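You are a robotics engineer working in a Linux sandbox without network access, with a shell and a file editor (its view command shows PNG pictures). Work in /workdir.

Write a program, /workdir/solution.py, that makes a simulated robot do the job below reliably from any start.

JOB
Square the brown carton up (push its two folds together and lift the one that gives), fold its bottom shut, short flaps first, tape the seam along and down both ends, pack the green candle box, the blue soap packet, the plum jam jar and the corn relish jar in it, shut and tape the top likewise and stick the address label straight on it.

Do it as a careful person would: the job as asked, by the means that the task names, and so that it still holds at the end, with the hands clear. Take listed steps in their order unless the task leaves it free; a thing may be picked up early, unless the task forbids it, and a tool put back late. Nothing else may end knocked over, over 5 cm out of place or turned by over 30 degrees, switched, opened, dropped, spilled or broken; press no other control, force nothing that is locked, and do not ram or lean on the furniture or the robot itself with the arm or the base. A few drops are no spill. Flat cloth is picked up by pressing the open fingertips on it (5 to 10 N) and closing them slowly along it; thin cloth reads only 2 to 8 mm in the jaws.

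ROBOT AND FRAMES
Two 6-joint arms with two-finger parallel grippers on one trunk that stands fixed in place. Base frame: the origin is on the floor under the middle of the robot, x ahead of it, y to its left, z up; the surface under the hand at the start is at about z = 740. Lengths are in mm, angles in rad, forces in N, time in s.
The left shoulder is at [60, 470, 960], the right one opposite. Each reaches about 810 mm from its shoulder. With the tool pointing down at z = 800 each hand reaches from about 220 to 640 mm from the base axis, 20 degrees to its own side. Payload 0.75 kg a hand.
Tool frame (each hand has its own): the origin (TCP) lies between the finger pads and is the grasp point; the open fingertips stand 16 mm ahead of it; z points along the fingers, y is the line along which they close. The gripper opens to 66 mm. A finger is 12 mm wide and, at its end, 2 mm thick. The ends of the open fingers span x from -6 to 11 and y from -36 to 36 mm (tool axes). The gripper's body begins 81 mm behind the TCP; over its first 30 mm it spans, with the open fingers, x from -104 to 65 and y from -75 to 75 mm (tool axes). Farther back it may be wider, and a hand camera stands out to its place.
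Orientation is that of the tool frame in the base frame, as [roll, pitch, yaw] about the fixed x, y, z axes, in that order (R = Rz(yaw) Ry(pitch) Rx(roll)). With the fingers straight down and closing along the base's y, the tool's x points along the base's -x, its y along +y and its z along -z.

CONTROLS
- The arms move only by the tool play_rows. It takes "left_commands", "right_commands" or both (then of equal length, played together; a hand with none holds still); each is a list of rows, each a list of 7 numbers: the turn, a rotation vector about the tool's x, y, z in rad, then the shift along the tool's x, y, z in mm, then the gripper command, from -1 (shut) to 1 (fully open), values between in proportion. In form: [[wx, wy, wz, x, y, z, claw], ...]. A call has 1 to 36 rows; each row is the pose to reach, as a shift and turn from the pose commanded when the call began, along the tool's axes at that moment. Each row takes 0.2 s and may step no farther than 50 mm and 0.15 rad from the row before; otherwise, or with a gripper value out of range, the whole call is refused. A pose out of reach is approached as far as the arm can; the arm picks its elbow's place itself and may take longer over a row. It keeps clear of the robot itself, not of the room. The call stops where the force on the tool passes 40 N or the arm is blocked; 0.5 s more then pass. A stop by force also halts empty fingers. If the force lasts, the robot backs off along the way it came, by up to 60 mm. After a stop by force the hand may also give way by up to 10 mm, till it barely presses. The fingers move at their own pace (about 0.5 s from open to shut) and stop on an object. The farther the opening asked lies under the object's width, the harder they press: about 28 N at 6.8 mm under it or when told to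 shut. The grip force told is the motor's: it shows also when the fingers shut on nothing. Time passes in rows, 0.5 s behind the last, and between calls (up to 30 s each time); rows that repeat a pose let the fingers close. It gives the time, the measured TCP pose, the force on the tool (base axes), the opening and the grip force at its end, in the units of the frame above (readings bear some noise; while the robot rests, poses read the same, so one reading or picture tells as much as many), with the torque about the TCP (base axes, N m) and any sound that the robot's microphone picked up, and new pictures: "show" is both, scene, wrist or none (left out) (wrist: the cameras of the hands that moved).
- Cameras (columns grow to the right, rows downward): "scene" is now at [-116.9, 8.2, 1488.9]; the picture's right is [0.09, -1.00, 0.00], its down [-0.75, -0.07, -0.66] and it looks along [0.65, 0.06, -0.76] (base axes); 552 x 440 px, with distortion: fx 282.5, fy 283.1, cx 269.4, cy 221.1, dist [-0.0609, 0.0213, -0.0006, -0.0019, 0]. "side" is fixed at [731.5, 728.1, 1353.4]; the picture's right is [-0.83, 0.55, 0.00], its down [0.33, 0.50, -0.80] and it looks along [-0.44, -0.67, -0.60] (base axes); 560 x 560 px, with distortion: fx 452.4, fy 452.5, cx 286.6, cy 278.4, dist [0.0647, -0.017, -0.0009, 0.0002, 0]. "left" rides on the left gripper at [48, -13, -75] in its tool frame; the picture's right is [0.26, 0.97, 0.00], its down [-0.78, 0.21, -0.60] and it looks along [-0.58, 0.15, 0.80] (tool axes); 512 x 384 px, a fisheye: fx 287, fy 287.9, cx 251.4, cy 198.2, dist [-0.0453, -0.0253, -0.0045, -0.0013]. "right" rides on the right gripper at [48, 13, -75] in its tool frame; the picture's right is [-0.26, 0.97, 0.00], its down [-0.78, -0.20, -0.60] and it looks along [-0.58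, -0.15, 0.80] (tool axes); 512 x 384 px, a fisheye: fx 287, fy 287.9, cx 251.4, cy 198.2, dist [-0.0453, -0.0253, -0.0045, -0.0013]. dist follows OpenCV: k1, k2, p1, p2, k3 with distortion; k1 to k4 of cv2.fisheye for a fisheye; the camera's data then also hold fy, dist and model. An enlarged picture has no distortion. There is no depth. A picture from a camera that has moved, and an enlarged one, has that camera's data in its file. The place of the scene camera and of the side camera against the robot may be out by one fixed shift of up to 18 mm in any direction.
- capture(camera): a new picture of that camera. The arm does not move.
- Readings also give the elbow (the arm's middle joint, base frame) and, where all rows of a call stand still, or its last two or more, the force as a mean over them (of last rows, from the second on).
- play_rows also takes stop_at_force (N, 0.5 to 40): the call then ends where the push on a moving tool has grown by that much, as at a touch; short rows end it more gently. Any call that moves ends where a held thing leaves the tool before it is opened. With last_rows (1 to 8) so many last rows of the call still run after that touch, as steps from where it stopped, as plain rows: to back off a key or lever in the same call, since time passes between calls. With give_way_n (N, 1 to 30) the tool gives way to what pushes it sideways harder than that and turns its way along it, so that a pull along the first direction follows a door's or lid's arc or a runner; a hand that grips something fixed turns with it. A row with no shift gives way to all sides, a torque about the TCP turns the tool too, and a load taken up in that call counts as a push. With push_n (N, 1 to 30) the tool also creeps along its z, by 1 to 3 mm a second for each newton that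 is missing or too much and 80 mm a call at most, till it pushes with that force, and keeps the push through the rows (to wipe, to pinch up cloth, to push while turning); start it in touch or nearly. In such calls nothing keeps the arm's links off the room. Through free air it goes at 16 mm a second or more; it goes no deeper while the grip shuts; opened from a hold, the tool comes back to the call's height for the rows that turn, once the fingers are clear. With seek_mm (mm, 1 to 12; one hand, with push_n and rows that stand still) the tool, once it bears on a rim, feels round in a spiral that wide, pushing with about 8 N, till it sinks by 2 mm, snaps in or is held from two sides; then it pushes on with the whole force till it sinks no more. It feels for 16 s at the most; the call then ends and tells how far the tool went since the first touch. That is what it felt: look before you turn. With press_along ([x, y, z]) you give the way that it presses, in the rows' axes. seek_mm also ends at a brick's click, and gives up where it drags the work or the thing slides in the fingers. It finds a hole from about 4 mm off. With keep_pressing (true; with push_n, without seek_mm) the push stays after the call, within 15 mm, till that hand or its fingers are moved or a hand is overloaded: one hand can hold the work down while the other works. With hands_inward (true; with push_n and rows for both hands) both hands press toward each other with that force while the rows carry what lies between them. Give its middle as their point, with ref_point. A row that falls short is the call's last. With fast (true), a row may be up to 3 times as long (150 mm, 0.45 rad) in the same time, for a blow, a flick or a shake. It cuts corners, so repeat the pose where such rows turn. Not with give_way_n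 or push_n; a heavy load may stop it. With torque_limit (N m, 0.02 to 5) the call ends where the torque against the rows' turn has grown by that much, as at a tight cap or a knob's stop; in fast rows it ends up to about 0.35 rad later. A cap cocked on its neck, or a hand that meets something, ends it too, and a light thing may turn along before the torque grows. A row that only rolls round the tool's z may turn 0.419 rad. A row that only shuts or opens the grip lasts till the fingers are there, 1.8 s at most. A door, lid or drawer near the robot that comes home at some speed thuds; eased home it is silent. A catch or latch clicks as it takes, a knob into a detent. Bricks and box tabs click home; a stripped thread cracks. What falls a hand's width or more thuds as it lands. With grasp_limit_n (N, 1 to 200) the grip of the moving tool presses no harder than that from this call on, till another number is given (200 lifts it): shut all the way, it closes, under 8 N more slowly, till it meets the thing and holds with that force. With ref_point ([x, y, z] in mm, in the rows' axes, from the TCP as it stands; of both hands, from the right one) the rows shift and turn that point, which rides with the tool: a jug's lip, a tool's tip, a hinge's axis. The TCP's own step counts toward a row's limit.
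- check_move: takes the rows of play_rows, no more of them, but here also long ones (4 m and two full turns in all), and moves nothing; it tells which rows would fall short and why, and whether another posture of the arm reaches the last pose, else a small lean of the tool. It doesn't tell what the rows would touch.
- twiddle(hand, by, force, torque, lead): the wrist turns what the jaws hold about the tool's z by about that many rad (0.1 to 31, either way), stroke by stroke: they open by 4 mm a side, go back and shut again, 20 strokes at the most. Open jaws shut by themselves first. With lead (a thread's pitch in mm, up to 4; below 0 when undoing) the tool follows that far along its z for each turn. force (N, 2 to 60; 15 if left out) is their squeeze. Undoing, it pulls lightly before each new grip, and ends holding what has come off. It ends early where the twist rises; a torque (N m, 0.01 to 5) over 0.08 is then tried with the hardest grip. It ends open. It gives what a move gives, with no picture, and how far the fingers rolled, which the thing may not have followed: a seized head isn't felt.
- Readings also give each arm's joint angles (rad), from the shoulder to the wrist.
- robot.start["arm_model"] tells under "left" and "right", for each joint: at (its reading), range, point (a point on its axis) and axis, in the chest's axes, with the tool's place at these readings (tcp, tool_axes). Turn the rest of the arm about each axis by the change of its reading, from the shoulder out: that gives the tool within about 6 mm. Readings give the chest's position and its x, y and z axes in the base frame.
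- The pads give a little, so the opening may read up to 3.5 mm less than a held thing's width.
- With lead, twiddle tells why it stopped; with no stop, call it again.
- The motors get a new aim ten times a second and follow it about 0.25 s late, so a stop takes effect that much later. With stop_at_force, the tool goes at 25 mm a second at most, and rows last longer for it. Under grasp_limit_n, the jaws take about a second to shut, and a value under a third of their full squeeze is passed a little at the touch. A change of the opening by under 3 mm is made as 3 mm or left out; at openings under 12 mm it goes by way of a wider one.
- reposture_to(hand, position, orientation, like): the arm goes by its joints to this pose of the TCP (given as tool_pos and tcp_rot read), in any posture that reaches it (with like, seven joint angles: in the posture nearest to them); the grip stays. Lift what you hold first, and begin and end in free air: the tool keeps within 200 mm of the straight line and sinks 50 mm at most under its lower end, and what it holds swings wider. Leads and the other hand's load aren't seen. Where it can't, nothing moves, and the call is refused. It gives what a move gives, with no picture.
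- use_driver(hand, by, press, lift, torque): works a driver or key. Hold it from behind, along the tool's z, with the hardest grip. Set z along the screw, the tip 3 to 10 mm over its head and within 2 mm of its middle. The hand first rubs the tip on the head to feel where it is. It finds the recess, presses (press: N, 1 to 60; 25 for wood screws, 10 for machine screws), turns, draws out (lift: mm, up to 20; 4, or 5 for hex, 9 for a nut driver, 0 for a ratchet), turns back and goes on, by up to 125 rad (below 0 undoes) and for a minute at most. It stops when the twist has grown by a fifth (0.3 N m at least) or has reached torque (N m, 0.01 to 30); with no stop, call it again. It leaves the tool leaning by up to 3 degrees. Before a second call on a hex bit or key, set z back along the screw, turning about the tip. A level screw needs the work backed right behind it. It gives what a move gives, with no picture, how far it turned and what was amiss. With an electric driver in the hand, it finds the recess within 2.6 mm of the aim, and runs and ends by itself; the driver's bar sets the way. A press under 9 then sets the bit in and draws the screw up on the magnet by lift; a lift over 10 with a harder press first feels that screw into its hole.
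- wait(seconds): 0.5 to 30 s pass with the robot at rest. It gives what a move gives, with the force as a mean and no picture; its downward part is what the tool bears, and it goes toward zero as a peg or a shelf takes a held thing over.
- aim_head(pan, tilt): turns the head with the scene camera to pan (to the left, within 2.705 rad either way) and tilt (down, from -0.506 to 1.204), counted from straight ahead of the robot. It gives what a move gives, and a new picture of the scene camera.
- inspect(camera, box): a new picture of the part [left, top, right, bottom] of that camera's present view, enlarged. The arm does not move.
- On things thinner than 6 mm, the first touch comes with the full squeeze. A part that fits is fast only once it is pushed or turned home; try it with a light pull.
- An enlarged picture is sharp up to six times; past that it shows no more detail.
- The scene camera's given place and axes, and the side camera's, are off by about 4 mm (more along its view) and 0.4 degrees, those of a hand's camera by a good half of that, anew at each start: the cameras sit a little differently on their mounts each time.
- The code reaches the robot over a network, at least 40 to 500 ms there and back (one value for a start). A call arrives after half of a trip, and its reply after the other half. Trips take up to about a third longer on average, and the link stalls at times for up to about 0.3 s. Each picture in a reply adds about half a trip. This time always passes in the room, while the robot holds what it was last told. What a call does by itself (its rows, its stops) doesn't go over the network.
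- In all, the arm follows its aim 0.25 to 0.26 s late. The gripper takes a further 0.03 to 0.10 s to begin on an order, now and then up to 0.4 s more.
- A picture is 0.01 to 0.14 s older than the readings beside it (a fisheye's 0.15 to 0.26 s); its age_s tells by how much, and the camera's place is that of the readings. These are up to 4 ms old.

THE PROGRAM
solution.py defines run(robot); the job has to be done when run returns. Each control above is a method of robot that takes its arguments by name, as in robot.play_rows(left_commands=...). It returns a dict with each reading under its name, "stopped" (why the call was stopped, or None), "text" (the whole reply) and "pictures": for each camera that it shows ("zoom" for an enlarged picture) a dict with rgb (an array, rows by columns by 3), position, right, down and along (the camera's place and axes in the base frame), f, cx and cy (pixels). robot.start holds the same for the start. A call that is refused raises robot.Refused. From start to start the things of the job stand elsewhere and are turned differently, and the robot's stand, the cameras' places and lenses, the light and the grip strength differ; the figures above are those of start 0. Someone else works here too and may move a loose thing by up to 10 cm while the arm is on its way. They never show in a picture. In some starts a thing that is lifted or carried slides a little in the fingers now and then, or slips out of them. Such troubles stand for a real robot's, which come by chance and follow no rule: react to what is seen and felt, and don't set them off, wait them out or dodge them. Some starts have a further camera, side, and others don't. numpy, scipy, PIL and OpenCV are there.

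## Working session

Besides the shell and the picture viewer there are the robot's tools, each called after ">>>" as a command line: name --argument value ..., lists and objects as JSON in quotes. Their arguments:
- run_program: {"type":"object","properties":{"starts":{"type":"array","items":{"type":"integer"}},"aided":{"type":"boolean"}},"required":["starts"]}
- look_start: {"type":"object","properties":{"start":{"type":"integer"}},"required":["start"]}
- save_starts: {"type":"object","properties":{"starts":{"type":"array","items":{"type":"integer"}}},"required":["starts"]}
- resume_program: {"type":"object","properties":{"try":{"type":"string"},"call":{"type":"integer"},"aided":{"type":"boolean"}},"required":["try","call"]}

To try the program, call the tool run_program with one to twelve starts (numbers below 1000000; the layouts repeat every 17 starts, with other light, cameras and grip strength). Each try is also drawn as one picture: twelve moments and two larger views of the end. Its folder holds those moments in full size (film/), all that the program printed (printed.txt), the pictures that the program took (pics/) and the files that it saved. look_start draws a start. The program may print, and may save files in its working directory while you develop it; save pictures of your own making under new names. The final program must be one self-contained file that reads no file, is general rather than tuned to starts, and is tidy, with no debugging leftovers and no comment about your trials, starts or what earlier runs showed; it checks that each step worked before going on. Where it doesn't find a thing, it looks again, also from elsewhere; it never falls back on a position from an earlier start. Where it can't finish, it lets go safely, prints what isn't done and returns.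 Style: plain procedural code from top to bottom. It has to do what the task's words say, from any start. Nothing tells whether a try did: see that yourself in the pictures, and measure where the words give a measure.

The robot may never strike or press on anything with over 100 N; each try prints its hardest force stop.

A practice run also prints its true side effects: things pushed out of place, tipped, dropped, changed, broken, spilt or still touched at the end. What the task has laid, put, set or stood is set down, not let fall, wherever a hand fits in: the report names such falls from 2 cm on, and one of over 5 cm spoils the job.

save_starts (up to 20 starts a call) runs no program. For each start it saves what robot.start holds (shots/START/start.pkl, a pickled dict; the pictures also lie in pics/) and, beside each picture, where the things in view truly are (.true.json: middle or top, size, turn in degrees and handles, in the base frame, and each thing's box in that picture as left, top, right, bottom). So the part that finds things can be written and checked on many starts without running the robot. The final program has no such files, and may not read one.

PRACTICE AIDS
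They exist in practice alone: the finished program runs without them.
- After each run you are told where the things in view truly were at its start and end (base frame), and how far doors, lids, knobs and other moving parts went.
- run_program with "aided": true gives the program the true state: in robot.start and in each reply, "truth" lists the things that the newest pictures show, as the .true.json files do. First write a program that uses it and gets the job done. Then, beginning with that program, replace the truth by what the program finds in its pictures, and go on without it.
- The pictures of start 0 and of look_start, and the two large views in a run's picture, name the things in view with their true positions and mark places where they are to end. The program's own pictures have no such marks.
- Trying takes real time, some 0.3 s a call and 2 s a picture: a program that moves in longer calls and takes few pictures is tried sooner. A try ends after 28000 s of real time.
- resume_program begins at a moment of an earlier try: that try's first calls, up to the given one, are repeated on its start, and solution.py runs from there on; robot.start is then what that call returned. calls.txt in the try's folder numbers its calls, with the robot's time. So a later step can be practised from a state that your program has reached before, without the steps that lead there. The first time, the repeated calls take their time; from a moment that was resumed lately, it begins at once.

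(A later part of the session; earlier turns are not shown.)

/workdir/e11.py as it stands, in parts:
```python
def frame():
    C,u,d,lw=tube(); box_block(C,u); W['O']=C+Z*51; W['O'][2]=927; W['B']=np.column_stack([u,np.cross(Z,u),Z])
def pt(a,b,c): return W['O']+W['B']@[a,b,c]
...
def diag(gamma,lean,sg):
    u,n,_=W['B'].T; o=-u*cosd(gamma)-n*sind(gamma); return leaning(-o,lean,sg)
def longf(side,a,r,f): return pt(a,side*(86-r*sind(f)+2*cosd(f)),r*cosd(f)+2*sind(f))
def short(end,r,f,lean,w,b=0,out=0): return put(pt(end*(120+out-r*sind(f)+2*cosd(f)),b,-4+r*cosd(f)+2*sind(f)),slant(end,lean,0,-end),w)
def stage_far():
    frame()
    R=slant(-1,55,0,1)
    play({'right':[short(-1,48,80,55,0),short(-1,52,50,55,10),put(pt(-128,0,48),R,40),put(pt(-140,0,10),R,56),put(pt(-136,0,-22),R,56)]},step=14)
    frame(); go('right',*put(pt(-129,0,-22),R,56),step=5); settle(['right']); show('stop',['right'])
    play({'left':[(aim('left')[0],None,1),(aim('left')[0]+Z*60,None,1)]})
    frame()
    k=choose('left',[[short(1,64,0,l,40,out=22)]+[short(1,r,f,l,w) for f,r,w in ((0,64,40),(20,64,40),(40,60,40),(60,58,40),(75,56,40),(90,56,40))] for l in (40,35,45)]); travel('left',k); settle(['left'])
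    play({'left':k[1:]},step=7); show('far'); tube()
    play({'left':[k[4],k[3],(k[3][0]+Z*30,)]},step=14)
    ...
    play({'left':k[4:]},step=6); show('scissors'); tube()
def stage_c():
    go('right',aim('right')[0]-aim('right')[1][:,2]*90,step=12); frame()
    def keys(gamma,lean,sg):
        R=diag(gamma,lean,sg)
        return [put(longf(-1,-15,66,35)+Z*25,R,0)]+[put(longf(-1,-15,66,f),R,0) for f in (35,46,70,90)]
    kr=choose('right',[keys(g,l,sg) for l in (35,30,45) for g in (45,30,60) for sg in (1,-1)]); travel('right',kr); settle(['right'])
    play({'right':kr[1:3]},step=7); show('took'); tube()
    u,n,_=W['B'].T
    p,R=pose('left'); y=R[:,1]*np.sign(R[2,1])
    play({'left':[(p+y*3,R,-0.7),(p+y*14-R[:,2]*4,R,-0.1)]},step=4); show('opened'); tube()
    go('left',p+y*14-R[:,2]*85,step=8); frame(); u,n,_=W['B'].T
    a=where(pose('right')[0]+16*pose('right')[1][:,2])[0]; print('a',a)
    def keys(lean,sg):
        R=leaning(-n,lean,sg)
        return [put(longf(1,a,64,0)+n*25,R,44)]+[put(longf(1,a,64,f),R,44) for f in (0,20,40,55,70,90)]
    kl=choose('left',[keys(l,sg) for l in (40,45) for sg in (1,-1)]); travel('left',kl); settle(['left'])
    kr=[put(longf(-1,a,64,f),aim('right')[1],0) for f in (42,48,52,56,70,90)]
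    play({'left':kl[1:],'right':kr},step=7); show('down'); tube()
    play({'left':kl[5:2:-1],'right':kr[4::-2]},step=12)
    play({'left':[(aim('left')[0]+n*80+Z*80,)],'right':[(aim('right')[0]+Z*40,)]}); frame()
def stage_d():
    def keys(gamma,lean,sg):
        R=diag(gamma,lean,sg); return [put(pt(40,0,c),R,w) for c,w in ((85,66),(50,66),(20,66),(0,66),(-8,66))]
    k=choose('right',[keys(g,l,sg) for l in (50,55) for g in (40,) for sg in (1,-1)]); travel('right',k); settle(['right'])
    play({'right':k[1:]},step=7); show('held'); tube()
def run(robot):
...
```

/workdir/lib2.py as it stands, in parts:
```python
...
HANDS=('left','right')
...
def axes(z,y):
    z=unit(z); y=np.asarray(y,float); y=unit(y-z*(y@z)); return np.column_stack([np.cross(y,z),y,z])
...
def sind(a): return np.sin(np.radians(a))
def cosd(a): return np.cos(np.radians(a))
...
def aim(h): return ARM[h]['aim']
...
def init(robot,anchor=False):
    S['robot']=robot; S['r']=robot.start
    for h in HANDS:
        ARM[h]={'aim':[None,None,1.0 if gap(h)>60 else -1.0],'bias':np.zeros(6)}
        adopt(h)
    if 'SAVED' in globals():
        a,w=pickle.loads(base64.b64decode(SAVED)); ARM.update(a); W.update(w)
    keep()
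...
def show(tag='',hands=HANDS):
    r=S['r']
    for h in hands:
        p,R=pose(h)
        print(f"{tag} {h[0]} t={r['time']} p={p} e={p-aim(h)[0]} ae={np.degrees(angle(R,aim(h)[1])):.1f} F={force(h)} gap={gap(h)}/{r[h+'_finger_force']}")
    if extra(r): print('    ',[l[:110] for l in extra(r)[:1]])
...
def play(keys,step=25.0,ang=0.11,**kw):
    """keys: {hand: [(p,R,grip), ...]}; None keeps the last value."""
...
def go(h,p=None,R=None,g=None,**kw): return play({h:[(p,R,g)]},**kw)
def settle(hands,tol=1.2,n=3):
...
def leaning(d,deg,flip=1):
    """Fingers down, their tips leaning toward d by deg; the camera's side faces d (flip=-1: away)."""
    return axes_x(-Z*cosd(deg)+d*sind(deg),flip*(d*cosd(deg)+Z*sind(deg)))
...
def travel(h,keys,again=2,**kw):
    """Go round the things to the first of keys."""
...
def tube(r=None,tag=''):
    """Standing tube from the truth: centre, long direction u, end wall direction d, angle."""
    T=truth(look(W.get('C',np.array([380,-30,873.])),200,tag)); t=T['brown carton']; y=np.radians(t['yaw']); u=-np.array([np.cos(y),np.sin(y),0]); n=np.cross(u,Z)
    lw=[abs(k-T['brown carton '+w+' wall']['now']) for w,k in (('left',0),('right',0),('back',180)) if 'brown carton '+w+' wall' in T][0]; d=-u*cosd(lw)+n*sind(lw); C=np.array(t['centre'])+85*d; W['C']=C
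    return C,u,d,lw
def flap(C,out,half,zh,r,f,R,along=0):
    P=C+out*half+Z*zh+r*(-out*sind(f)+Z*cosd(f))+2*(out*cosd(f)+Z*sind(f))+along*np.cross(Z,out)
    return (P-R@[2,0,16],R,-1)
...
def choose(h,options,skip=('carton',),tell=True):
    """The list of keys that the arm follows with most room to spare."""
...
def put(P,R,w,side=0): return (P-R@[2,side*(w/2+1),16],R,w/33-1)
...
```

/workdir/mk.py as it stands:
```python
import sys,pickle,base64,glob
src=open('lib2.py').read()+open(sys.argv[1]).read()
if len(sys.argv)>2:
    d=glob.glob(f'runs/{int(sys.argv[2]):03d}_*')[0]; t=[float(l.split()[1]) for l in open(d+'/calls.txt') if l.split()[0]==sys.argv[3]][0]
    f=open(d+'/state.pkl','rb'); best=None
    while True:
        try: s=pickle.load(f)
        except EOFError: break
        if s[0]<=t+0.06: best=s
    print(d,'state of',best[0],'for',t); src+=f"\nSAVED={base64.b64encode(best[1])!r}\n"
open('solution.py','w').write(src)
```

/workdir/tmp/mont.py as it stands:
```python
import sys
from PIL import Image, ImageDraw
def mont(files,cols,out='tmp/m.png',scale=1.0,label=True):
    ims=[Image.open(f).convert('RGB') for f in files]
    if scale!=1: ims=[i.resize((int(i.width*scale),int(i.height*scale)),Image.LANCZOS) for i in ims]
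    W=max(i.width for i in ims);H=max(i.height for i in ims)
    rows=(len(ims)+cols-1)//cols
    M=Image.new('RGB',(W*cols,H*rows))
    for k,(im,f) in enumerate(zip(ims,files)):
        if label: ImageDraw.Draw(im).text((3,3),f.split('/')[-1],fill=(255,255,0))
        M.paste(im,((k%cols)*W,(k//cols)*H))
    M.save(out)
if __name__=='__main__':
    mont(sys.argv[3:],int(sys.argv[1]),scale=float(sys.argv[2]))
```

>>> resume_program --try "044_start3" --call 63 --aided true

```text
start 3: the program ran to its end; ended at 234 s after 47 calls; force stops 0; side effects: farm carton left bottom is still touched; farm carton front bottom is still touched; farm carton back bottom is still touched; picture: runs/048_start3/film.png
truly, at the start (base frame, mm): brown carton middle [415.0, 5.0, 742.0], turned -90.0 degrees; green candle box middle [415.0, 325.0, 760.0], turned 98.0 degrees; brown carton inside top [370.0, 5.0, 828.0], turned -90.0 degrees; blue soap packet middle [410.0, 198.0, 755.0], turned -4.0 degrees; plum jam jar middle [311.0, 368.0, 773.0], turned 159.0 degrees; corn relish jar middle [305.0, 205.0, 773.0], turned -90.0 degrees; address label middle [495.0, -400.0, 815.0], turned -90.0 degrees; red tape gun middle [550.0, 306.0, 769.0], turned -82.0 degrees; brown carton front bottom flap middle [321.0, 5.0, 742.0], turned to 0.0 degrees (shut 90.0, open 0.0); brown carton left bottom flap middle [325.0, 40.0, 749.0], turned to 0.0 degrees (shut 90.0, open 0.0); brown carton back bottom flap middle [321.0, -165.0, 752.0], turned to 0.0 degrees (shut 90.0, open 0.0); brown carton left wall middle [415.0, 40.0, 749.0], turned to 2.0 degrees (shut 90.0, open 0.0); brown carton back wall middle [415.0, -165.0, 752.0], turned to 178.0 degrees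 (shut 90.0, open 0.0); brown carton left top flap middle [505.0, 40.0, 749.0], turned to 0.0 degrees (shut 90.0, open 0.0); brown carton front top flap middle [509.0, 5.0, 742.0], turned to 0.0 degrees (shut 90.0, open 0.0); brown carton back top flap middle [509.0, -165.0, 752.0], turned to 0.0 degrees (shut 90.0, open 0.0)
truly, at the end (base frame, mm): brown carton middle [340.0, 68.0, 875.0], turned -140.0 degrees; green candle box middle [415.0, 325.0, 760.0], turned 98.0 degrees; brown carton inside top [396.0, 2.0, 920.0], turned -140.0 degrees; blue soap packet middle [468.0, 235.0, 755.0], turned -4.0 degrees; plum jam jar middle [311.0, 368.0, 773.0], turned 159.0 degrees; corn relish jar middle [305.0, 205.0, 773.0], turned -90.0 degrees; address label middle [495.0, -400.0, 815.0], turned -90.0 degrees; brown carton front bottom flap middle [339.0, 69.0, 969.0], turned to -1.0 degrees (shut 90.0, open 0.0); brown carton left bottom flap middle [453.0, 51.0, 923.0], turned to 88.7 degrees (shut 90.0, open 0.0); brown carton back bottom flap middle [419.0, -36.0, 934.0], turned to 79.5 degrees (shut 90.0, open 0.0); brown carton right bottom flap middle [334.0, -52.0, 923.0], turned to 89.5 degrees (shut 90.0, open 0.0); brown carton left wall middle [487.0, 77.0, 876.0], turned to 87.7 degrees (shut 90.0, open 0.0); brown carton back wall middle [446.0, -69.0, 876.0], turned to 92.3 degrees (shut 90.0, open 0.0); brown carton front top flap middle [335.0, 75.0, 782.0], turned to -12.0 degrees (shut 90.0, open 0.0); brown carton right wall middle [300.0, -79.0, 876.0], turned to 87.7 degrees (shut 90.0, open 0.0); brown carton left top flap middle [487.0, 77.0, 786.0], turned to 0.1 degrees (shut 90.0, open 0.0)
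truly, parts that move: brown carton front bottom flap turns from 90 (shut) to 0 (open) degrees: 0 at the start, -1.5 to 12.3 on the way, -1 at the end; brown carton left bottom flap turns from 90 (shut) to 0 (open) degrees: 0 at the start, 0 to 98.3 on the way, 88.7 at the end; brown carton back bottom flap turns from 90 (shut) to 0 (open) degrees: 0 at the start, -1.5 to 79.5 on the way, 79.5 at the end; brown carton left wall turns from 90 (shut) to 0 (open) degrees: 2 at the start, 2 to 89.2 on the way, 87.7 at the end; brown carton back wall turns from 90 (shut) to 0 (open) degrees: 178 at the start, 90.8 to 178 on the way, 92.3 at the end; brown carton left top flap turns from 90 (shut) to 0 (open) degrees: 0 at the start, 0 to 1.2 on the way, 0.1 at the end; brown carton front top flap turns from 90 (shut) to 0 (open) degrees: 0 at the start, -12 to 3.1 on the way, -12 at the end; brown carton back top flap turns from 90 (shut) to 0 (open) degrees: 0 at the start, -0.1 to 14.6 on the way, 4.2 at the end
7] ae=0.7 F=[0.  1.3 5. ] gap=0.0/18.6
 TRUTH c=[289.0, 40.0, 876.0] yaw=-126.0 tilt=90 z=[826.0, 927.0]  bbf=-2 btf=2 bw=92 fbf=-2 lbf=98 lw=88 rbf=96 rtf=-0 rw=88
scissors l t=188.2 p=[464.7  22.2 974.7] e=[ 4.8 -1.1 36.1] ae=3.1 F=[ 8.3  1.8 21.6] gap=7.0/13.8
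scissors r t=188.2 p=[294.2 -72.5 938.3] e=[ 3.5 -1.9  6.1] ae=1.5 F=[ 1.3  0.8 12.6] gap=0.0/18.4
 TRUTH c=[291.0, 38.0, 874.0] yaw=-127.0 tilt=78 z=[824.0, 924.0]  bbf=42 bw=91 fbf=-1 lbf=87 ltf=-0 lw=89 rbf=108 rtf=-0 rw=89
 TRUTH c=[292.0, 37.0, 874.0] yaw=-127.0 tilt=77 z=[824.0, 924.0]  bbf=42 btf=-0 bw=92 fbf=-1 lbf=87 ltf=-0 lw=88 rbf=88 rw=88
right option 1 margin 0.81 clear 185 q4 0.91
took l t=201.5 p=[464.7  22.4 975.1] e=[ 4.8 -0.9 36.5] ae=3.2 F=[ 3.9  5.4 19.9] gap=3.9/24.1
took r t=201.5 p=[390.7 -65.7 995.1] e=[ 8.5 -6.1  6.6] ae=1.9 F=[ 6.7 -4.4  8.1] gap=0.0/19.3
 TRUTH c=[292.0, 36.0, 874.0] yaw=-126.0 tilt=77 z=[824.0, 923.0]  bbf=44 btf=-0 bw=92 fbf=-1 lbf=87 ltf=-0 lw=88 rbf=88 rw=88
opened l t=205.5 p=[466.7  19.8 983.4] e=[-2.6 -2.8 -5.5] ae=1.1 F=[-1.8  0.5 -4.5] gap=27.7/2.3
opened r t=205.5 p=[382.8 -60.  995.7] e=[ 0.6 -0.4  7.2] ae=1.5 F=[2.8 2.  3.5] gap=0.0/18.7
 TRUTH c=[294.0, 64.0, 876.0] yaw=-136.0 tilt=80 z=[826.0, 927.0]  bbf=31 btf=-0 bw=91 fbf=-1 lbf=84 ltf=-0 lw=89 rbf=86 rw=89
 TRUTH c=[293.0, 87.0, 873.0] yaw=-127.0 tilt=72 z=[825.0, 922.0]  bbf=21 btf=-0 bw=91 fbf=-1 lbf=80 lw=89 rbf=86 rtf=-0 rw=89
a -54.70012840518133
left option 1 margin 0.91 clear 110 q4 0.60
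!! 221.5 ['stopped in row 18 (right hand): the arm was blocked; the commanded pose is now the measured one']
down l t=221.5 p=[272.3  10.5 970.1] e=[0. 0. 0.] ae=0.0 F=[-0.7  0.  -1.1] gap=44.1/0.0
down r t=221.5 p=[420.8 -81.4 988.8] e=[0. 0. 0.] ae=0.0 F=[ 1.1 -1.1  5.3] gap=0.0/20.6
     ['stopped in row 18 (right hand): the arm was blocked; the commanded pose is now the measured one']
 TRUTH c=[318.0, 59.0, 885.0] yaw=-125.0 tilt=94 z=[835.0, 936.0]  bbf=24 btf=14 bw=91 fbf=4 ftf=-12 lbf=82 rbf=86 rtf=-1 rw=89
 TRUTH c=[290.0, 91.0, 876.0] yaw=-131.0 tilt=90 z=[825.0, 926.0]  bbf=21 btf=4 bw=92 fbf=1 lbf=79 lw=88 rbf=87 rtf=-0 rw=88
right option 1 margin 0.62 clear 161 q4 0.64
held l t=233.5 p=[ 218.5   73.9 1077.4] e=[-0.4  1.8  6.5] ae=1.2 F=[ 0.1 -0.6 -2.2] gap=44.1/0.0
held r t=233.5 p=[379.9  54.  941.9] e=[ 1.3  1.3 11.1] ae=1.2 F=[ 0.3 -0.2  7.4] gap=65.5/0.1
 TRUTH c=[340.0, 68.0, 875.0] yaw=-140.0 tilt=90 z=[825.0, 926.0]  bbf=80 bw=92 fbf=-1 ftf=-12 lbf=89 ltf=0 lw=88 rbf=90 rw=88
```

```bash
cd /workdir && ls runs/048_start3/pics | grep png | tail -16 | tr '\n' ' '; python3 tmp/mont.py 3 0.8 $(ls runs/048_start3/pics/*zoom*.png | tail -9 | head -6)
```

```text
095_zoom.png 097_zoom.png 103_zoom.png 108_zoom.png 110_zoom.png 121_zoom.png 123_zoom.png 125_zoom.png 131_zoom.png 133_zoom.png 136_zoom.png 141_zoom.png 144_zoom.png 149_zoom.png 
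```

View /workdir/tmp/m.png

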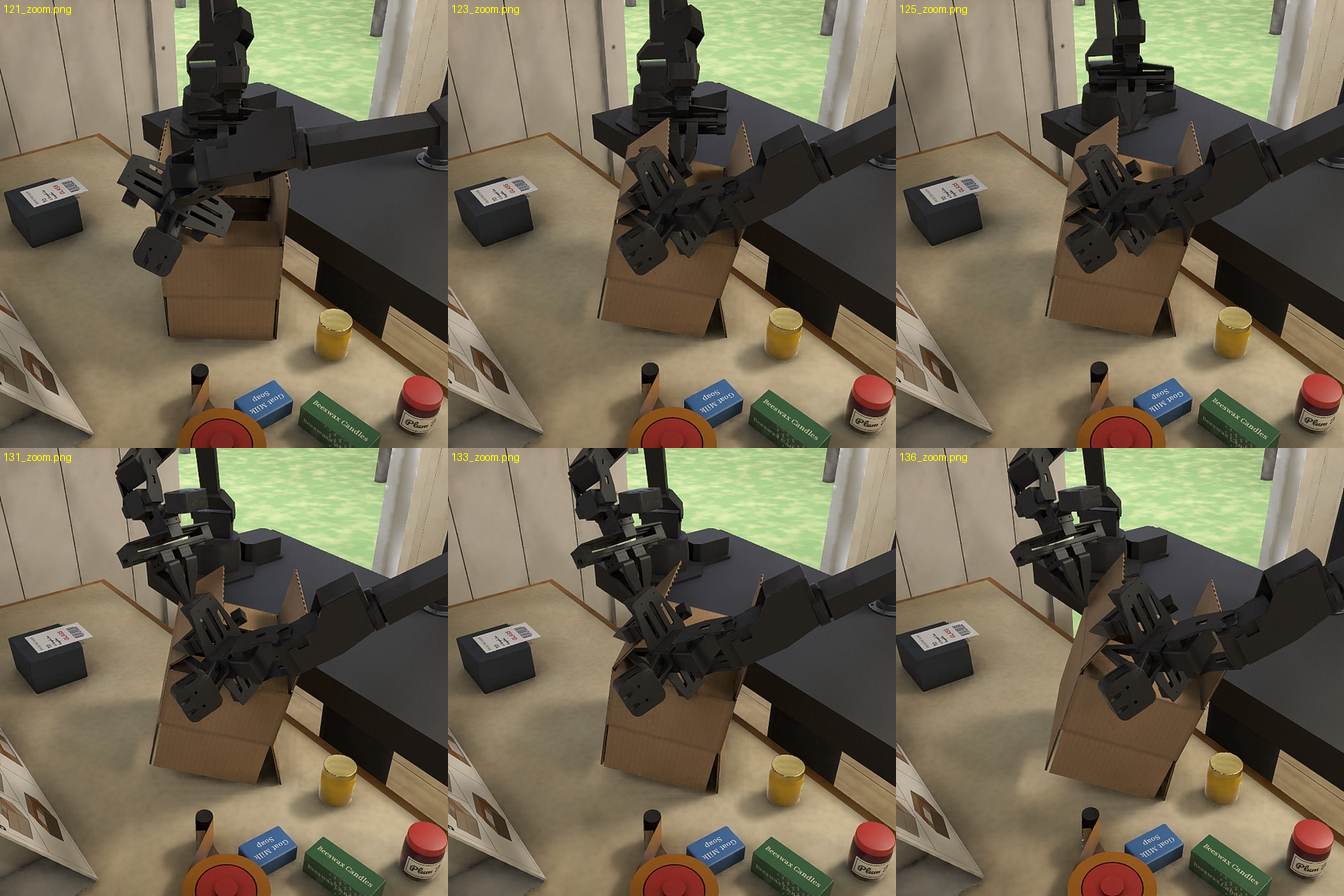

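```bash
cd /workdir
sed -n 64,84p runs/048_start3/calls.txt; grep -n "TRUTH\| t=" runs/048_start3/printed.txt | head -9 | cut -c1-170
python3 - <<'E'
s=open('/workdir/e11.py').read()
s=s[:s.index('def stage_far')]
s+='''
def straddle(end,lean,sg,roll=0):
    u,n,_=W['B'].T; z=-(Z*cosd(roll)+n*sind(roll))*cosd(lean)-end*u*sind(lean)
    R=axes(z,sg*end*u); K=[]
    for r,f,w in ((62,25,66),(56,45,66),(50,70,66),(48,90,66),(48,110,66),(47,125,58),(44,140,44),(40,155,26),(38,168,10),(38,172,0),(38,172,0)):
        K.append(put(pt(end*(120-r*sind(f)+2*cosd(f)),0,-4+r*cosd(f)+2*sind(f)),R,w,-sg))
    return K
def crimp(h,end):
    frame()
    k=choose(h,[straddle(end,l,sg,ro) for l in (24,) for ro in (0,10,20,-10) for sg in (1,-1)]); travel(h,k); settle([h])
    play({h:k[1:6]},step=7); show('down',[h]); tube()
    play({h:k[6:]},step=5); show('crimped',[h]); tube()
    return k
def run(robot):
    init(robot); k=crimp('left',1)
    play({'left':k[8:1:-1]},step=8); tube()
'''
open('/workdir/e12.py','w').write(s)
E
```

```text
64 146.0 s inspect
65 149.5 s play_rows
66 149.7 s inspect
67 150.8 s play_rows
68 151.6 s play_rows
69 152.4 s play_rows
70 154.3 s play_rows
71 154.4 s inspect
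72 158.1 s play_rows
73 158.9 s play_rows
74 163.8 s play_rows
75 163.9 s inspect
76 166.2 s play_rows
77 166.3 s inspect
78 171.1 s play_rows
79 175.6 s play_rows
80 176.7 s play_rows
81 177.5 s play_rows
82 178.4 s play_rows
83 179.2 s play_rows
84 182.1 s play_rows
1: TRUTH c=[296.0, 41.0, 876.0] yaw=-128.0 tilt=90 z=[826.0, 927.0]  bbf=-1 bw=92 fbf=-1 ftf=3 lbf=-0 lw=88 rbf=113 rtf=-0 rw=88
2: TRUTH c=[294.0, 41.0, 876.0] yaw=-128.0 tilt=90 z=[826.0, 927.0]  bbf=-1 btf=-0 bw=93 fbf=-1 lbf=-0 lw=87 rbf=65 rtf=-0 rw=87
3:stop r t=152.4 p=[ 272.1 -126.4  916.5] e=[ 0.8 -0.4  0.7] ae=0.2 F=[ 1.4  3.9 -2.7] gap=56.2/0.0
4: TRUTH c=[294.0, 41.0, 876.0] yaw=-128.0 tilt=90 z=[826.0, 927.0]  bbf=-1 btf=-0 bw=93 fbf=-1 ftf=2 lbf=-0 rbf=62 rtf=-0 rw=87
6:far l t=163.8 p=[405.4  40.7 945.6] e=[ 3.4 -0.7  6.3] ae=1.3 F=[ 3.3 -0.1  7.3] gap=39.8/0.0
7:far r t=163.8 p=[ 270.9 -128.4  914.6] e=[-0.4 -2.4 -1.2] ae=0.3 F=[ 0.6  1.2 -1.7] gap=56.2/0.0
8: TRUTH c=[284.0, 39.0, 876.0] yaw=-126.0 tilt=90 z=[826.0, 927.0]  bbf=-1 bw=92 fbf=-2 lbf=94 ltf=-0 lw=88 rbf=62 rtf=-0 rw=88
9: TRUTH c=[284.0, 39.0, 876.0] yaw=-126.0 tilt=90 z=[826.0, 927.0]  bbf=-1 btf=0 bw=93 fbf=-2 lbf=47 lw=87 rbf=62 rtf=-0 rw=87
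11:pressed l t=185.3 p=[481.9   3.2 955.6] e=[-1.5 -3.   5.7] ae=0.6 F=[1.1 0.5 7.4] gap=65.5/0.0
```

```bash
cd /workdir && python3 mk.py e12.py 48 77 && python3 dry.py 3 2>&1 | cut -c1-200 | grep -v "TRUTH\|\[''\]"
```

```text
runs/048_start3 state of 166.2 for 166.3
left option 0 margin 0.52 clear 106 q4 1.31
down l t=9.1 p=[418.7  76.5 900.1] e=[ 0. -0.  0.] ae=0.0 F=[0.  0.3 0.1] gap=58.0/0.0
crimped l t=11.0 p=[422.   81.1 900.2] e=[-0.1 -0.2  0.3] ae=0.1 F=[0.  0.3 0.1] gap=0.0/0.0
DRY done 8 calls 14.2 s
```

>>> resume_program --try "048_start3" --call 77 --aided true

```text
start 3: the program ran to its end; ended at 184 s after 11 calls; force stops 0; side effects: none; picture: runs/049_start3/film.png
truly, at the start (base frame, mm): brown carton middle [415.0, 5.0, 742.0], turned -90.0 degrees; green candle box middle [415.0, 325.0, 760.0], turned 98.0 degrees; brown carton inside top [370.0, 5.0, 828.0], turned -90.0 degrees; blue soap packet middle [410.0, 198.0, 755.0], turned -4.0 degrees; plum jam jar middle [311.0, 368.0, 773.0], turned 159.0 degrees; corn relish jar middle [305.0, 205.0, 773.0], turned -90.0 degrees; address label middle [495.0, -400.0, 815.0], turned -90.0 degrees; red tape gun middle [550.0, 306.0, 769.0], turned -82.0 degrees; brown carton front bottom flap middle [321.0, 5.0, 742.0], turned to 0.0 degrees (shut 90.0, open 0.0); brown carton left bottom flap middle [325.0, 40.0, 749.0], turned to 0.0 degrees (shut 90.0, open 0.0); brown carton back bottom flap middle [321.0, -165.0, 752.0], turned to 0.0 degrees (shut 90.0, open 0.0); brown carton left wall middle [415.0, 40.0, 749.0], turned to 2.0 degrees (shut 90.0, open 0.0); brown carton back wall middle [415.0, -165.0, 752.0], turned to 178.0 degrees (shut 90.0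, open 0.0); brown carton left top flap middle [505.0, 40.0, 749.0], turned to 0.0 degrees (shut 90.0, open 0.0); brown carton front top flap middle [509.0, 5.0, 742.0], turned to 0.0 degrees (shut 90.0, open 0.0); brown carton back top flap middle [509.0, -165.0, 752.0], turned to 0.0 degrees (shut 90.0, open 0.0)
truly, at the end (base frame, mm): brown carton middle [284.0, 39.0, 876.0], turned -125.0 degrees; green candle box middle [415.0, 325.0, 760.0], turned 98.0 degrees; brown carton inside top [355.0, -11.0, 921.0], turned -125.0 degrees; blue soap packet middle [468.0, 235.0, 755.0], turned -4.0 degrees; plum jam jar middle [311.0, 368.0, 773.0], turned 159.0 degrees; corn relish jar middle [305.0, 205.0, 773.0], turned -90.0 degrees; address label middle [495.0, -400.0, 815.0], turned -90.0 degrees; brown carton right wall middle [283.0, -114.0, 876.0], turned to 87.0 degrees (shut 90.0, open 0.0); brown carton left bottom flap middle [402.0, 59.0, 895.0], turned to 130.5 degrees (shut 90.0, open 0.0); brown carton right bottom flap middle [306.0, -84.0, 944.0], turned to 61.7 degrees (shut 90.0, open 0.0); brown carton left wall middle [423.0, 85.0, 876.0], turned to 87.0 degrees (shut 90.0, open 0.0); brown carton right top flap middle [283.0, -114.0, 787.0], turned to 0.0 degrees (shut 90.0, open 0.0); brown carton front bottom flap middle [283.0, 39.0, 970.0], turned to -1.4 degrees (shut 90.0, open 0.0); brown carton back bottom flap middle [422.0, -68.0, 970.0], turned to -1.5 degrees (shut 90.0, open 0.0); brown carton left top flap middle [423.0, 85.0, 787.0], turned to -0.0 degrees (shut 90.0, open 0.0); brown carton back wall middle [421.0, -68.0, 876.0], turned to 93.0 degrees (shut 90.0, open 0.0)
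truly, parts that move: brown carton front bottom flap turns from 90 (shut) to 0 (open) degrees: 0 at the start, -1.5 to 0 on the way, -1.4 at the end; brown carton left bottom flap turns from 90 (shut) to 0 (open) degrees: 0 at the start, 0 to 172 on the way, 130.5 at the end; brown carton back bottom flap turns from 90 (shut) to 0 (open) degrees: 0 at the start, -1.5 to 0 on the way, -1.5 at the end; brown carton left wall turns from 90 (shut) to 0 (open) degrees: 2 at the start, 2 to 87.7 on the way, 87 at the end; brown carton back wall turns from 90 (shut) to 0 (open) degrees: 178 at the start, 92.3 to 178 on the way, 93 at the end; brown carton left top flap turns from 90 (shut) to 0 (open) degrees: 0 at the start, 0 to 0 on the way, -0 at the end; brown carton front top flap turns from 90 (shut) to 0 (open) degrees: 0 at the start, 0 to 3.1 on the way, 1.5 at the end; brown carton back top flap turns from 90 (shut) to 0 (open) degrees: 0 at the start, -0.1 to 0 on the way, 0 at the end
 TRUTH c=[284.0, 39.0, 876.0] yaw=-126.0 tilt=90 z=[826.0, 927.0]  bbf=-1 btf=0 bw=93 fbf=-2 lbf=47 lw=87 rbf=62 rtf=-0 rw=87
left option 0 margin 0.52 clear 106 q4 1.31
down l t=178.5 p=[418.   73.  907.7] e=[-0.7 -3.5  7.6] ae=1.2 F=[0.6 0.2 6. ] gap=58.1/0.5
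 TRUTH c=[285.0, 42.0, 876.0] yaw=-127.0 tilt=90 z=[826.0, 927.0]  bbf=-1 bw=92 fbf=-1 lbf=117 ltf=-0 lw=88 rbf=62 rtf=-0 rw=88
crimped l t=180.6 p=[423.9  84.5 902.1] e=[1.8 3.2 2.2] ae=0.6 F=[ 0.9  2.4 -4.2] gap=9.4/23.9
 TRUTH c=[283.0, 39.0, 897.0] yaw=-125.0 tilt=91 z=[830.0, 964.0]  bbf=-1 bw=93 fbf=-1 lbf=172 ltf=-0 lw=87 rbf=62 rtf=-0 rw=87
 TRUTH c=[284.0, 39.0, 876.0] yaw=-125.0 tilt=90 z=[826.0, 927.0]  bbf=-2 bw=93 fbf=-1 lbf=130 ltf=-0 lw=87 rbf=62 rtf=0 rw=87
```

```bash
cd /workdir
tail -3 runs/049_start3/calls.txt
python3 - <<'E'
s=open('/workdir/e12.py').read()
s=s[:s.index('def run')].replace("(38,168,10),(38,172,0),(38,172,0)","(38,165,15),(38,170,8),(38,170,8)")
s+='''
def stage_c():
    frame(); u,n,_=W['B'].T
    def rk(gamma,lean,sg):
        R=diag(gamma,lean,sg); return [put(longf(-1,-15,64,0)-n*25,R,0)]+[put(longf(-1,-15,64,f),R,0) for f in (0,20,40,55,70,90)]
    def lk(lean,sg):
        R=leaning(-n,lean,sg); return [put(longf(1,-15,64,0)+n*25,R,44)]+[put(longf(1,-15,64,f),R,44) for f in (0,20,40,55,70,90)]
    kr=choose('right',[rk(g,l,sg) for l in (45,40,50) for g in (60,50,40) for sg in (1,-1)]); travel('right',kr)
    kl=choose('left',[lk(l,sg) for l in (40,45) for sg in (1,-1)]); travel('left',kl); settle(HANDS)
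    play({'left':kl[1:],'right':kr[1:]},step=7); show('down'); tube()
    play({'left':kl[5:2:-1],'right':kr[5:2:-1]},step=12)
    play({'left':[(aim('left')[0]+n*80+Z*80,)],'right':[(aim('right')[0]+Z*40,)]}); frame()
def stage_d():
    def keys(gamma,lean,sg):
        R=diag(gamma,lean,sg); return [put(pt(40,0,c),R,w) for c,w in ((85,66),(50,66),(20,66),(0,66),(-8,66))]
    k=choose('right',[keys(g,l,sg) for l in (50,55) for g in (40,) for sg in (1,-1)]); travel('right',k); settle(['right'])
    play({'right':k[1:]},step=7); show('held'); tube()
def run(robot):
    init(robot)
    go('right',aim('right')[0]-aim('right')[1][:,2]*30)
    k=crimp('right',-1)
    play({'right':k[8:0:-1]},step=8); tube()
    play({h:[(aim(h)[0]-aim(h)[1][:,2]*70,)] for h in HANDS})
    stage_c(); stage_d()
'''
open('/workdir/e13.py','w').write(s)
E
python3 mk.py e13.py 49 88 && python3 dry.py 3 2>&1 | cut -c1-200 | grep -v "TRUTH\|\[''\]"
```

```text
86 180.7 s inspect
87 184.1 s play_rows
88 184.2 s inspect
runs/049_start3 state of 184.1 for 184.2
right option 0 margin 1.00 clear 71 q4 0.54
down r t=9.5 p=[ 284.2 -106.   900.1] e=[ 0.4 -0.2  0. ] ae=0.1 F=[-0.7  0.5 -1. ] gap=58.0/0.1
crimped r t=11.4 p=[ 279.  -112.8  898.4] e=[-0.1 -0.2 -0.1] ae=0.0 F=[-0.7  0.5 -1. ] gap=8.0/0.1
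right option 5 margin 0.83 clear 175 q4 0.79
left option 1 margin 0.84 clear 116 q4 0.64
down l t=31.3 p=[317.2  -8.  942.6] e=[ 0. -0.  0.] ae=0.0 F=[0.  0.3 0.1] gap=44.0/0.0
down r t=31.3 p=[361.3 -48.1 941.7] e=[0. 0. 0.] ae=0.0 F=[-0.7  0.5 -1. ] gap=0.0/0.1
right option 1 margin 0.69 clear 167 q4 0.75
held l t=39.5 p=[ 231.7   52.  1071.2] e=[-0.   0.1  0.3] ae=0.0 F=[0.  0.3 0.1] gap=44.0/0.0
held r t=39.5 p=[374.9   8.5 930.8] e=[0. 0. 0.] ae=0.0 F=[-0.7  0.5 -1. ] gap=66.0/0.1
DRY done 21 calls 39.6 s
```

>>> resume_program --try "049_start3" --call 88 --aided true

```text
start 3: the program ran to its end; ended at 232 s after 26 calls; force stops 0; side effects: farm carton back bottom is still touched; picture: runs/050_start3/film.png
truly, at the start (base frame, mm): brown carton middle [415.0, 5.0, 742.0], turned -90.0 degrees; green candle box middle [415.0, 325.0, 760.0], turned 98.0 degrees; brown carton inside top [370.0, 5.0, 828.0], turned -90.0 degrees; blue soap packet middle [410.0, 198.0, 755.0], turned -4.0 degrees; plum jam jar middle [311.0, 368.0, 773.0], turned 159.0 degrees; corn relish jar middle [305.0, 205.0, 773.0], turned -90.0 degrees; address label middle [495.0, -400.0, 815.0], turned -90.0 degrees; red tape gun middle [550.0, 306.0, 769.0], turned -82.0 degrees; brown carton front bottom flap middle [321.0, 5.0, 742.0], turned to 0.0 degrees (shut 90.0, open 0.0); brown carton left bottom flap middle [325.0, 40.0, 749.0], turned to 0.0 degrees (shut 90.0, open 0.0); brown carton back bottom flap middle [321.0, -165.0, 752.0], turned to 0.0 degrees (shut 90.0, open 0.0); brown carton left wall middle [415.0, 40.0, 749.0], turned to 2.0 degrees (shut 90.0, open 0.0); brown carton back wall middle [415.0, -165.0, 752.0], turned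 to 178.0 degrees (shut 90.0, open 0.0); brown carton left top flap middle [505.0, 40.0, 749.0], turned to 0.0 degrees (shut 90.0, open 0.0); brown carton front top flap middle [509.0, 5.0, 742.0], turned to 0.0 degrees (shut 90.0, open 0.0); brown carton back top flap middle [509.0, -165.0, 752.0], turned to 0.0 degrees (shut 90.0, open 0.0)
truly, at the end (base frame, mm): brown carton middle [277.0, 38.0, 876.0], turned -124.0 degrees; green candle box middle [415.0, 325.0, 760.0], turned 98.0 degrees; brown carton inside top [349.0, -11.0, 921.0], turned -124.0 degrees; blue soap packet middle [468.0, 235.0, 755.0], turned -4.0 degrees; plum jam jar middle [311.0, 368.0, 773.0], turned 159.0 degrees; corn relish jar middle [305.0, 205.0, 773.0], turned -90.0 degrees; address label middle [495.0, -400.0, 815.0], turned -90.0 degrees; brown carton left bottom flap middle [390.0, 52.0, 922.0], turned to 91.4 degrees (shut 90.0, open 0.0); brown carton back bottom flap middle [381.0, -41.0, 927.0], turned to 90.3 degrees (shut 90.0, open 0.0); brown carton front bottom flap middle [301.0, 21.0, 959.0], turned to 42.7 degrees (shut 90.0, open 0.0); brown carton left wall middle [416.0, 87.0, 876.0], turned to 87.7 degrees (shut 90.0, open 0.0); brown carton back wall middle [417.0, -65.0, 876.0], turned to 92.3 degrees (shut 90.0, open 0.0); brown carton right bottom flap middle [304.0, -80.0, 922.0], turned to 91.7 degrees (shut 90.0, open 0.0); brown carton right wall middle [279.0, -115.0, 876.0], turned to 87.7 degrees (shut 90.0, open 0.0); brown carton left top flap middle [416.0, 87.0, 787.0], turned to -0.0 degrees (shut 90.0, open 0.0); brown carton back top flap middle [416.0, -64.0, 783.0], turned to 1.9 degrees (shut 90.0, open 0.0)
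truly, parts that move: brown carton front bottom flap turns from 90 (shut) to 0 (open) degrees: 0 at the start, -1.5 to 86.3 on the way, 42.7 at the end; brown carton left bottom flap turns from 90 (shut) to 0 (open) degrees: 0 at the start, 0 to 172 on the way, 91.4 at the end; brown carton back bottom flap turns from 90 (shut) to 0 (open) degrees: 0 at the start, -1.5 to 90.3 on the way, 90.3 at the end; brown carton left wall turns from 90 (shut) to 0 (open) degrees: 2 at the start, 2 to 87.8 on the way, 87.7 at the end; brown carton back wall turns from 90 (shut) to 0 (open) degrees: 178 at the start, 92.2 to 178 on the way, 92.3 at the end; brown carton left top flap turns from 90 (shut) to 0 (open) degrees: 0 at the start, 0 to 0 on the way, -0 at the end; brown carton front top flap turns from 90 (shut) to 0 (open) degrees: 0 at the start, 0 to 1.3 on the way, 1.3 at the end; brown carton back top flap turns from 90 (shut) to 0 (open) degrees: 0 at the start, 0 to 1.9 on the way, 1.9 at the end
 TRUTH c=[284.0, 39.0, 876.0] yaw=-125.0 tilt=90 z=[826.0, 927.0]  bbf=-2 bw=93 fbf=-1 lbf=130 ltf=-0 lw=87 rbf=62 rtf=0 rw=87
right option 0 margin 1.00 clear 71 q4 0.54
down r t=197.2 p=[ 287.1 -106.   902. ] e=[ 3.3 -0.2  1.9] ae=0.8 F=[0.2 0.6 5.6] gap=58.1/1.0
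 TRUTH c=[283.0, 35.0, 876.0] yaw=-125.0 tilt=90 z=[826.0, 927.0]  bbf=-2 bw=92 fbf=-1 lbf=93 ltf=-0 lw=88 rbf=117 rtf=0 rw=88
crimped r t=199.5 p=[ 277.8 -114.4  895. ] e=[-1.3 -1.9 -3.5] ae=0.7 F=[ 1.9  2.2 -4.5] gap=9.8/12.8
 TRUTH c=[279.0, 39.0, 896.0] yaw=-124.0 tilt=89 z=[827.0, 966.0]  bbf=-2 bw=92 fbf=-1 lbf=109 ltf=-0 lw=88 rbf=172 rtf=0 rw=88
 TRUTH c=[277.0, 36.0, 876.0] yaw=-124.0 tilt=90 z=[826.0, 927.0]  bbf=-1 bw=92 fbf=-1 lbf=107 ltf=-0 lw=88 rbf=107 rtf=-0 rw=88
 TRUTH c=[277.0, 36.0, 876.0] yaw=-124.0 tilt=90 z=[826.0, 927.0]  bbf=-1 bw=92 fbf=-1 lbf=107 ltf=-0 lw=88 rbf=107 rtf=-0 rw=88
right option 5 margin 0.84 clear 172 q4 0.80
left option 1 margin 0.83 clear 113 q4 0.66
down l t=221.8 p=[311.1 -11.9 950.4] e=[-0.4 -2.2  7.9] ae=1.3 F=[-1.8 -0.5  7.8] gap=44.1/0.9
down r t=221.8 p=[362.2 -50.4 946.5] e=[ 5.9 -1.4  4.8] ae=1.4 F=[ 2.9 -2.2  6.7] gap=0.0/18.5
 TRUTH c=[279.0, 36.0, 876.0] yaw=-124.0 tilt=90 z=[826.0, 927.0]  bbf=90 btf=1 bw=92 fbf=86 ftf=1 lbf=91 lw=88 rbf=92 rw=88
 TRUTH c=[278.0, 37.0, 876.0] yaw=-124.0 tilt=90 z=[826.0, 927.0]  bbf=45 btf=0 bw=92 fbf=43 lbf=91 lw=88 rbf=92 rtf=-0 rw=88
right option 1 margin 0.70 clear 163 q4 0.76
held l t=231.3 p=[ 223.4   50.1 1069. ] e=[-1.6  1.4 -1.9] ae=0.4 F=[ 0.5 -1.7 -2.1] gap=44.1/0.1
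held r t=231.3 p=[376.5  10.6 944.5] e=[ 6.5  1.7 13.7] ae=2.2 F=[ 0.7  1.5 10.8] gap=65.9/0.0
 TRUTH c=[277.0, 38.0, 876.0] yaw=-124.0 tilt=90 z=[826.0, 927.0]  bbf=90 btf=2 bw=92 fbf=43 lbf=91 ltf=-0 lw=88 rbf=92 rw=88
```

```bash
cd /workdir
grep -l on_nose *.py tmp/*.py runs/*/*.py 2>/dev/null; ls runs/020_start3 runs/022_start3; tail -8 runs/050_start3/calls.txt; cat runs/020_start3/printed.txt | cut -c1-200 | tail -12; ls runs/02[0-2]_start3/pics | grep png | tr '\n' ' '
```

```text
lib2.py
solution.py
tmp/s.py
runs/019_start3/solution.py
runs/020_start3/solution.py
runs/021_start3/solution.py
runs/022_start3/solution.py
runs/023_start3/solution.py
runs/024_start3/solution.py
runs/025_start3/solution.py
runs/026_start3/solution.py
runs/027_start3/solution.py
runs/028_start3/solution.py
runs/029_start3/solution.py
runs/030_start3/solution.py
runs/031_start3/solution.py
runs/032_start3/solution.py
runs/033_start3/solution.py
runs/034_start3/solution.py
runs/035_start3/solution.py
runs/036_start3/solution.py
runs/037_start3/solution.py
runs/038_start3/solution.py
runs/039_start3/solution.py
runs/040_start3/solution.py
runs/041_start3/solution.py
runs/042_start3/solution.py
runs/043_start3/solution.py
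runs/044_start3/solution.py
runs/045_start3/solution.py
runs/046_start3/solution.py
runs/047_start3/solution.py
runs/048_start3/solution.py
runs/049_start3/solution.py
runs/050_start3/solution.py
runs/020_start3:
calls.txt
film
film.png
pics
printed.txt
solution.py
state.pkl

runs/022_start3:
calls.txt
film
film.png
pics
printed.txt
solution.py
state.pkl
107 221.9 s inspect
108 223.8 s play_rows
109 225.5 s play_rows
110 225.7 s inspect
111 226.8 s play_rows
112 227.7 s play_rows
113 231.3 s play_rows
114 231.5 s inspect
drag l t=37.5 p=[505.6  61.8 953.6] e=[ 1.6 -0.3  0.4] ae=0.3 F=[ 4.4 -6.5 -5.9] gap=21.8/24.3
 gun in hand: centre [-0.3  7.7  2.8] handle [-1.3 12.9  5.6] 92 [748.0, 1076.0] gap 21.8 Tq [0.01, -0.18, -0.1]
drag l t=39.3 p=[506.2  97.5 952.4] e=[ 2.2  0.4 -0.8] ae=0.3 F=[ 3.5 -5.3 -6.7] gap=21.8/23.5
 gun in hand: centre [-0.4  8.6  3.4] handle [-1.4 13.6  5.2] 92 [747.0, 1074.0] gap 21.8 Tq [-0.02, -0.14, -0.12]
drag l t=41.2 p=[505.9 132.4 951.6] e=[ 1.9  0.3 -1.6] ae=0.2 F=[ 3.5 -5.1 -6.6] gap=21.8/24.2
 gun in hand: centre [-0.1  8.3  3. ] handle [-1.2 13.5  4.9] 92 [746.0, 1073.0] gap 21.8 Tq [-0.0, -0.12, -0.1]
up l t=42.6 p=[506.2 133.  963.7] e=[ 2.2  0.9 -4.5] ae=0.8 F=[ 3.4 -4.  -6.6] gap=21.8/24.1
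 gun in hand: centre [0.6 8.2 3.1] handle [-1.  13.6  4.5] 91 [758.0, 1084.0] gap 21.8 Tq [0.0, 0.13, -0.15]
up l t=44.1 p=[506.6 133.1 978.7] e=[ 2.6  1.  -4.5] ae=0.8 F=[-0.3  0.7 -7.5] gap=21.8/24.4
 gun in hand: centre [-0.3  8.3  2.6] handle [-0.9 13.8  4. ] 91 [773.0, 1100.0] gap 21.8 Tq [-0.0, 0.11, -0.13]
up l t=45.5 p=[506.9 132.8 994. ] e=[ 2.9  0.7 -4.2] ae=0.8 F=[ 0.1  0.7 -6.7] gap=21.8/24.3
 gun in hand: centre [-0.   8.   2.9] handle [-0.7 13.4  4.3] 91 [789.0, 1115.0] gap 21.8 Tq [-0.0, 0.12, -0.14]
000_left.png 000_right.png 000_scene.png 000_side.png 030_zoom.png 032_zoom.png 035_zoom.png 037_zoom.png 039_zoom.png 041_zoom.png 044_zoom.png 031_side.png 036_zoom.png 038_zoom.png 040_zoom.png 043_zoom.png 045_zoom.png 047_zoom.png 032_side.png 038_zoom.png 042_zoom.png 
```

```bash
cd /workdir && sed -n '/^def run/,$p' runs/020_start3/solution.py | cut -c1-260; sed -n '/^def run/,$p' runs/019_start3/solution.py | cut -c1-260 | head -24; python3 tmp/mont.py 3 0.8 runs/020_start3/pics/030_zoom.png runs/022_start3/pics/038_zoom.png runs/021_start3/pics/040_zoom.png
```

```text
def run(robot):
    init(robot); T=truth(robot.start)
    g=T['red tape gun']; c=np.array(g['centre']); psi=g['yaw']
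    G=gunR(psi,0,0); N=c+G@ROLLER; H,R,_=gun_key(N,G)
    h='left'
    RR=axes_x(-Z+0.4*Y,-X)
    play({'left':joint_keys(h,H+Z*100,R,0.6),'right':[([400,-150,850],RR,-1),([400,-150,775],)]},step=45); go(h,H+Z*40); settle([h])
    feel(['right'],-Z,30)
    go(h,H,step=15); play({h:[(None,None,-1),(None,),(None,)]})
    play({h:[on_nose(N,gunR(psi,th,rho),-1) for th,rho in [(10,0),(25,10),(40,30),(55,50),(70,70)]]},step=15,ang=0.08)
    G=gunR(-90,75,90); P=np.array([500,10,800.])
    play({h:[gun_key(N+Z*50,G),gun_key(P,G)]},step=25,ang=0.08); settle([h]); show('lift',[h])
    go(h,aim(h)[0]-Z*25); settle([h])
    feel([h],-Z,40,step=3,limit=3); show('touch',[h])
    gun_truth(zoom('side',P,100))
    for i in range(3):
        go(h,aim(h)[0]+Y*35,step=7); show('drag',[h])
        gun_truth(zoom('side',P+Y*50-Z*30,80))
    for i in range(3):
        go(h,aim(h)[0]+Z*15,step=5); show('up',[h])
        gun_truth(zoom('side',P+Y*50-Z*30,80))
def run(robot):
    init(robot,anchor=False); T=truth(robot.start)
    g=T['red tape gun']; c=np.array(g['centre']); psi=g['yaw']
    G=gunR(psi,0,0); N=c+G@ROLLER; H,R,_=gun_key(N,G)
    h='left'
    play({'left':joint_keys(h,H+Z*100,R,0.6),'right':[([300,-250,950],)]},step=45); go(h,H+Z*40); settle([h])
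    go(h,H,step=15); play({h:[(None,None,-1),(None,),(None,)]}); show('shut',[h])
    gun_truth(zoom('side',c,130))
    for seg in ([(10,0),(25,10),(40,30)],[(55,50),(70,70)]):
        play({h:[on_nose(N,gunR(psi,th,rho),-1) for th,rho in seg]},step=15,ang=0.08); show('pivot',[h])
        gun_truth(zoom('side',N+Z*100,150))
    play({h:[gun_key(N+Z*40,gunR(psi,75,90)),gun_key(N+Z*60,gunR(psi,75,90))]},step=15,ang=0.08); settle([h]); show('lift',[h])
    gun_truth(zoom('side',N+Z*150,150))
    for b in (60,45,30,75):
        play({h:[gun_key(N+Z*60,gunR(psi,b,90))]},step=15,ang=0.08,show='wrist'); show(f'b={b}',[h])
        gun_truth(zoom('side',N+Z*150,150))
```

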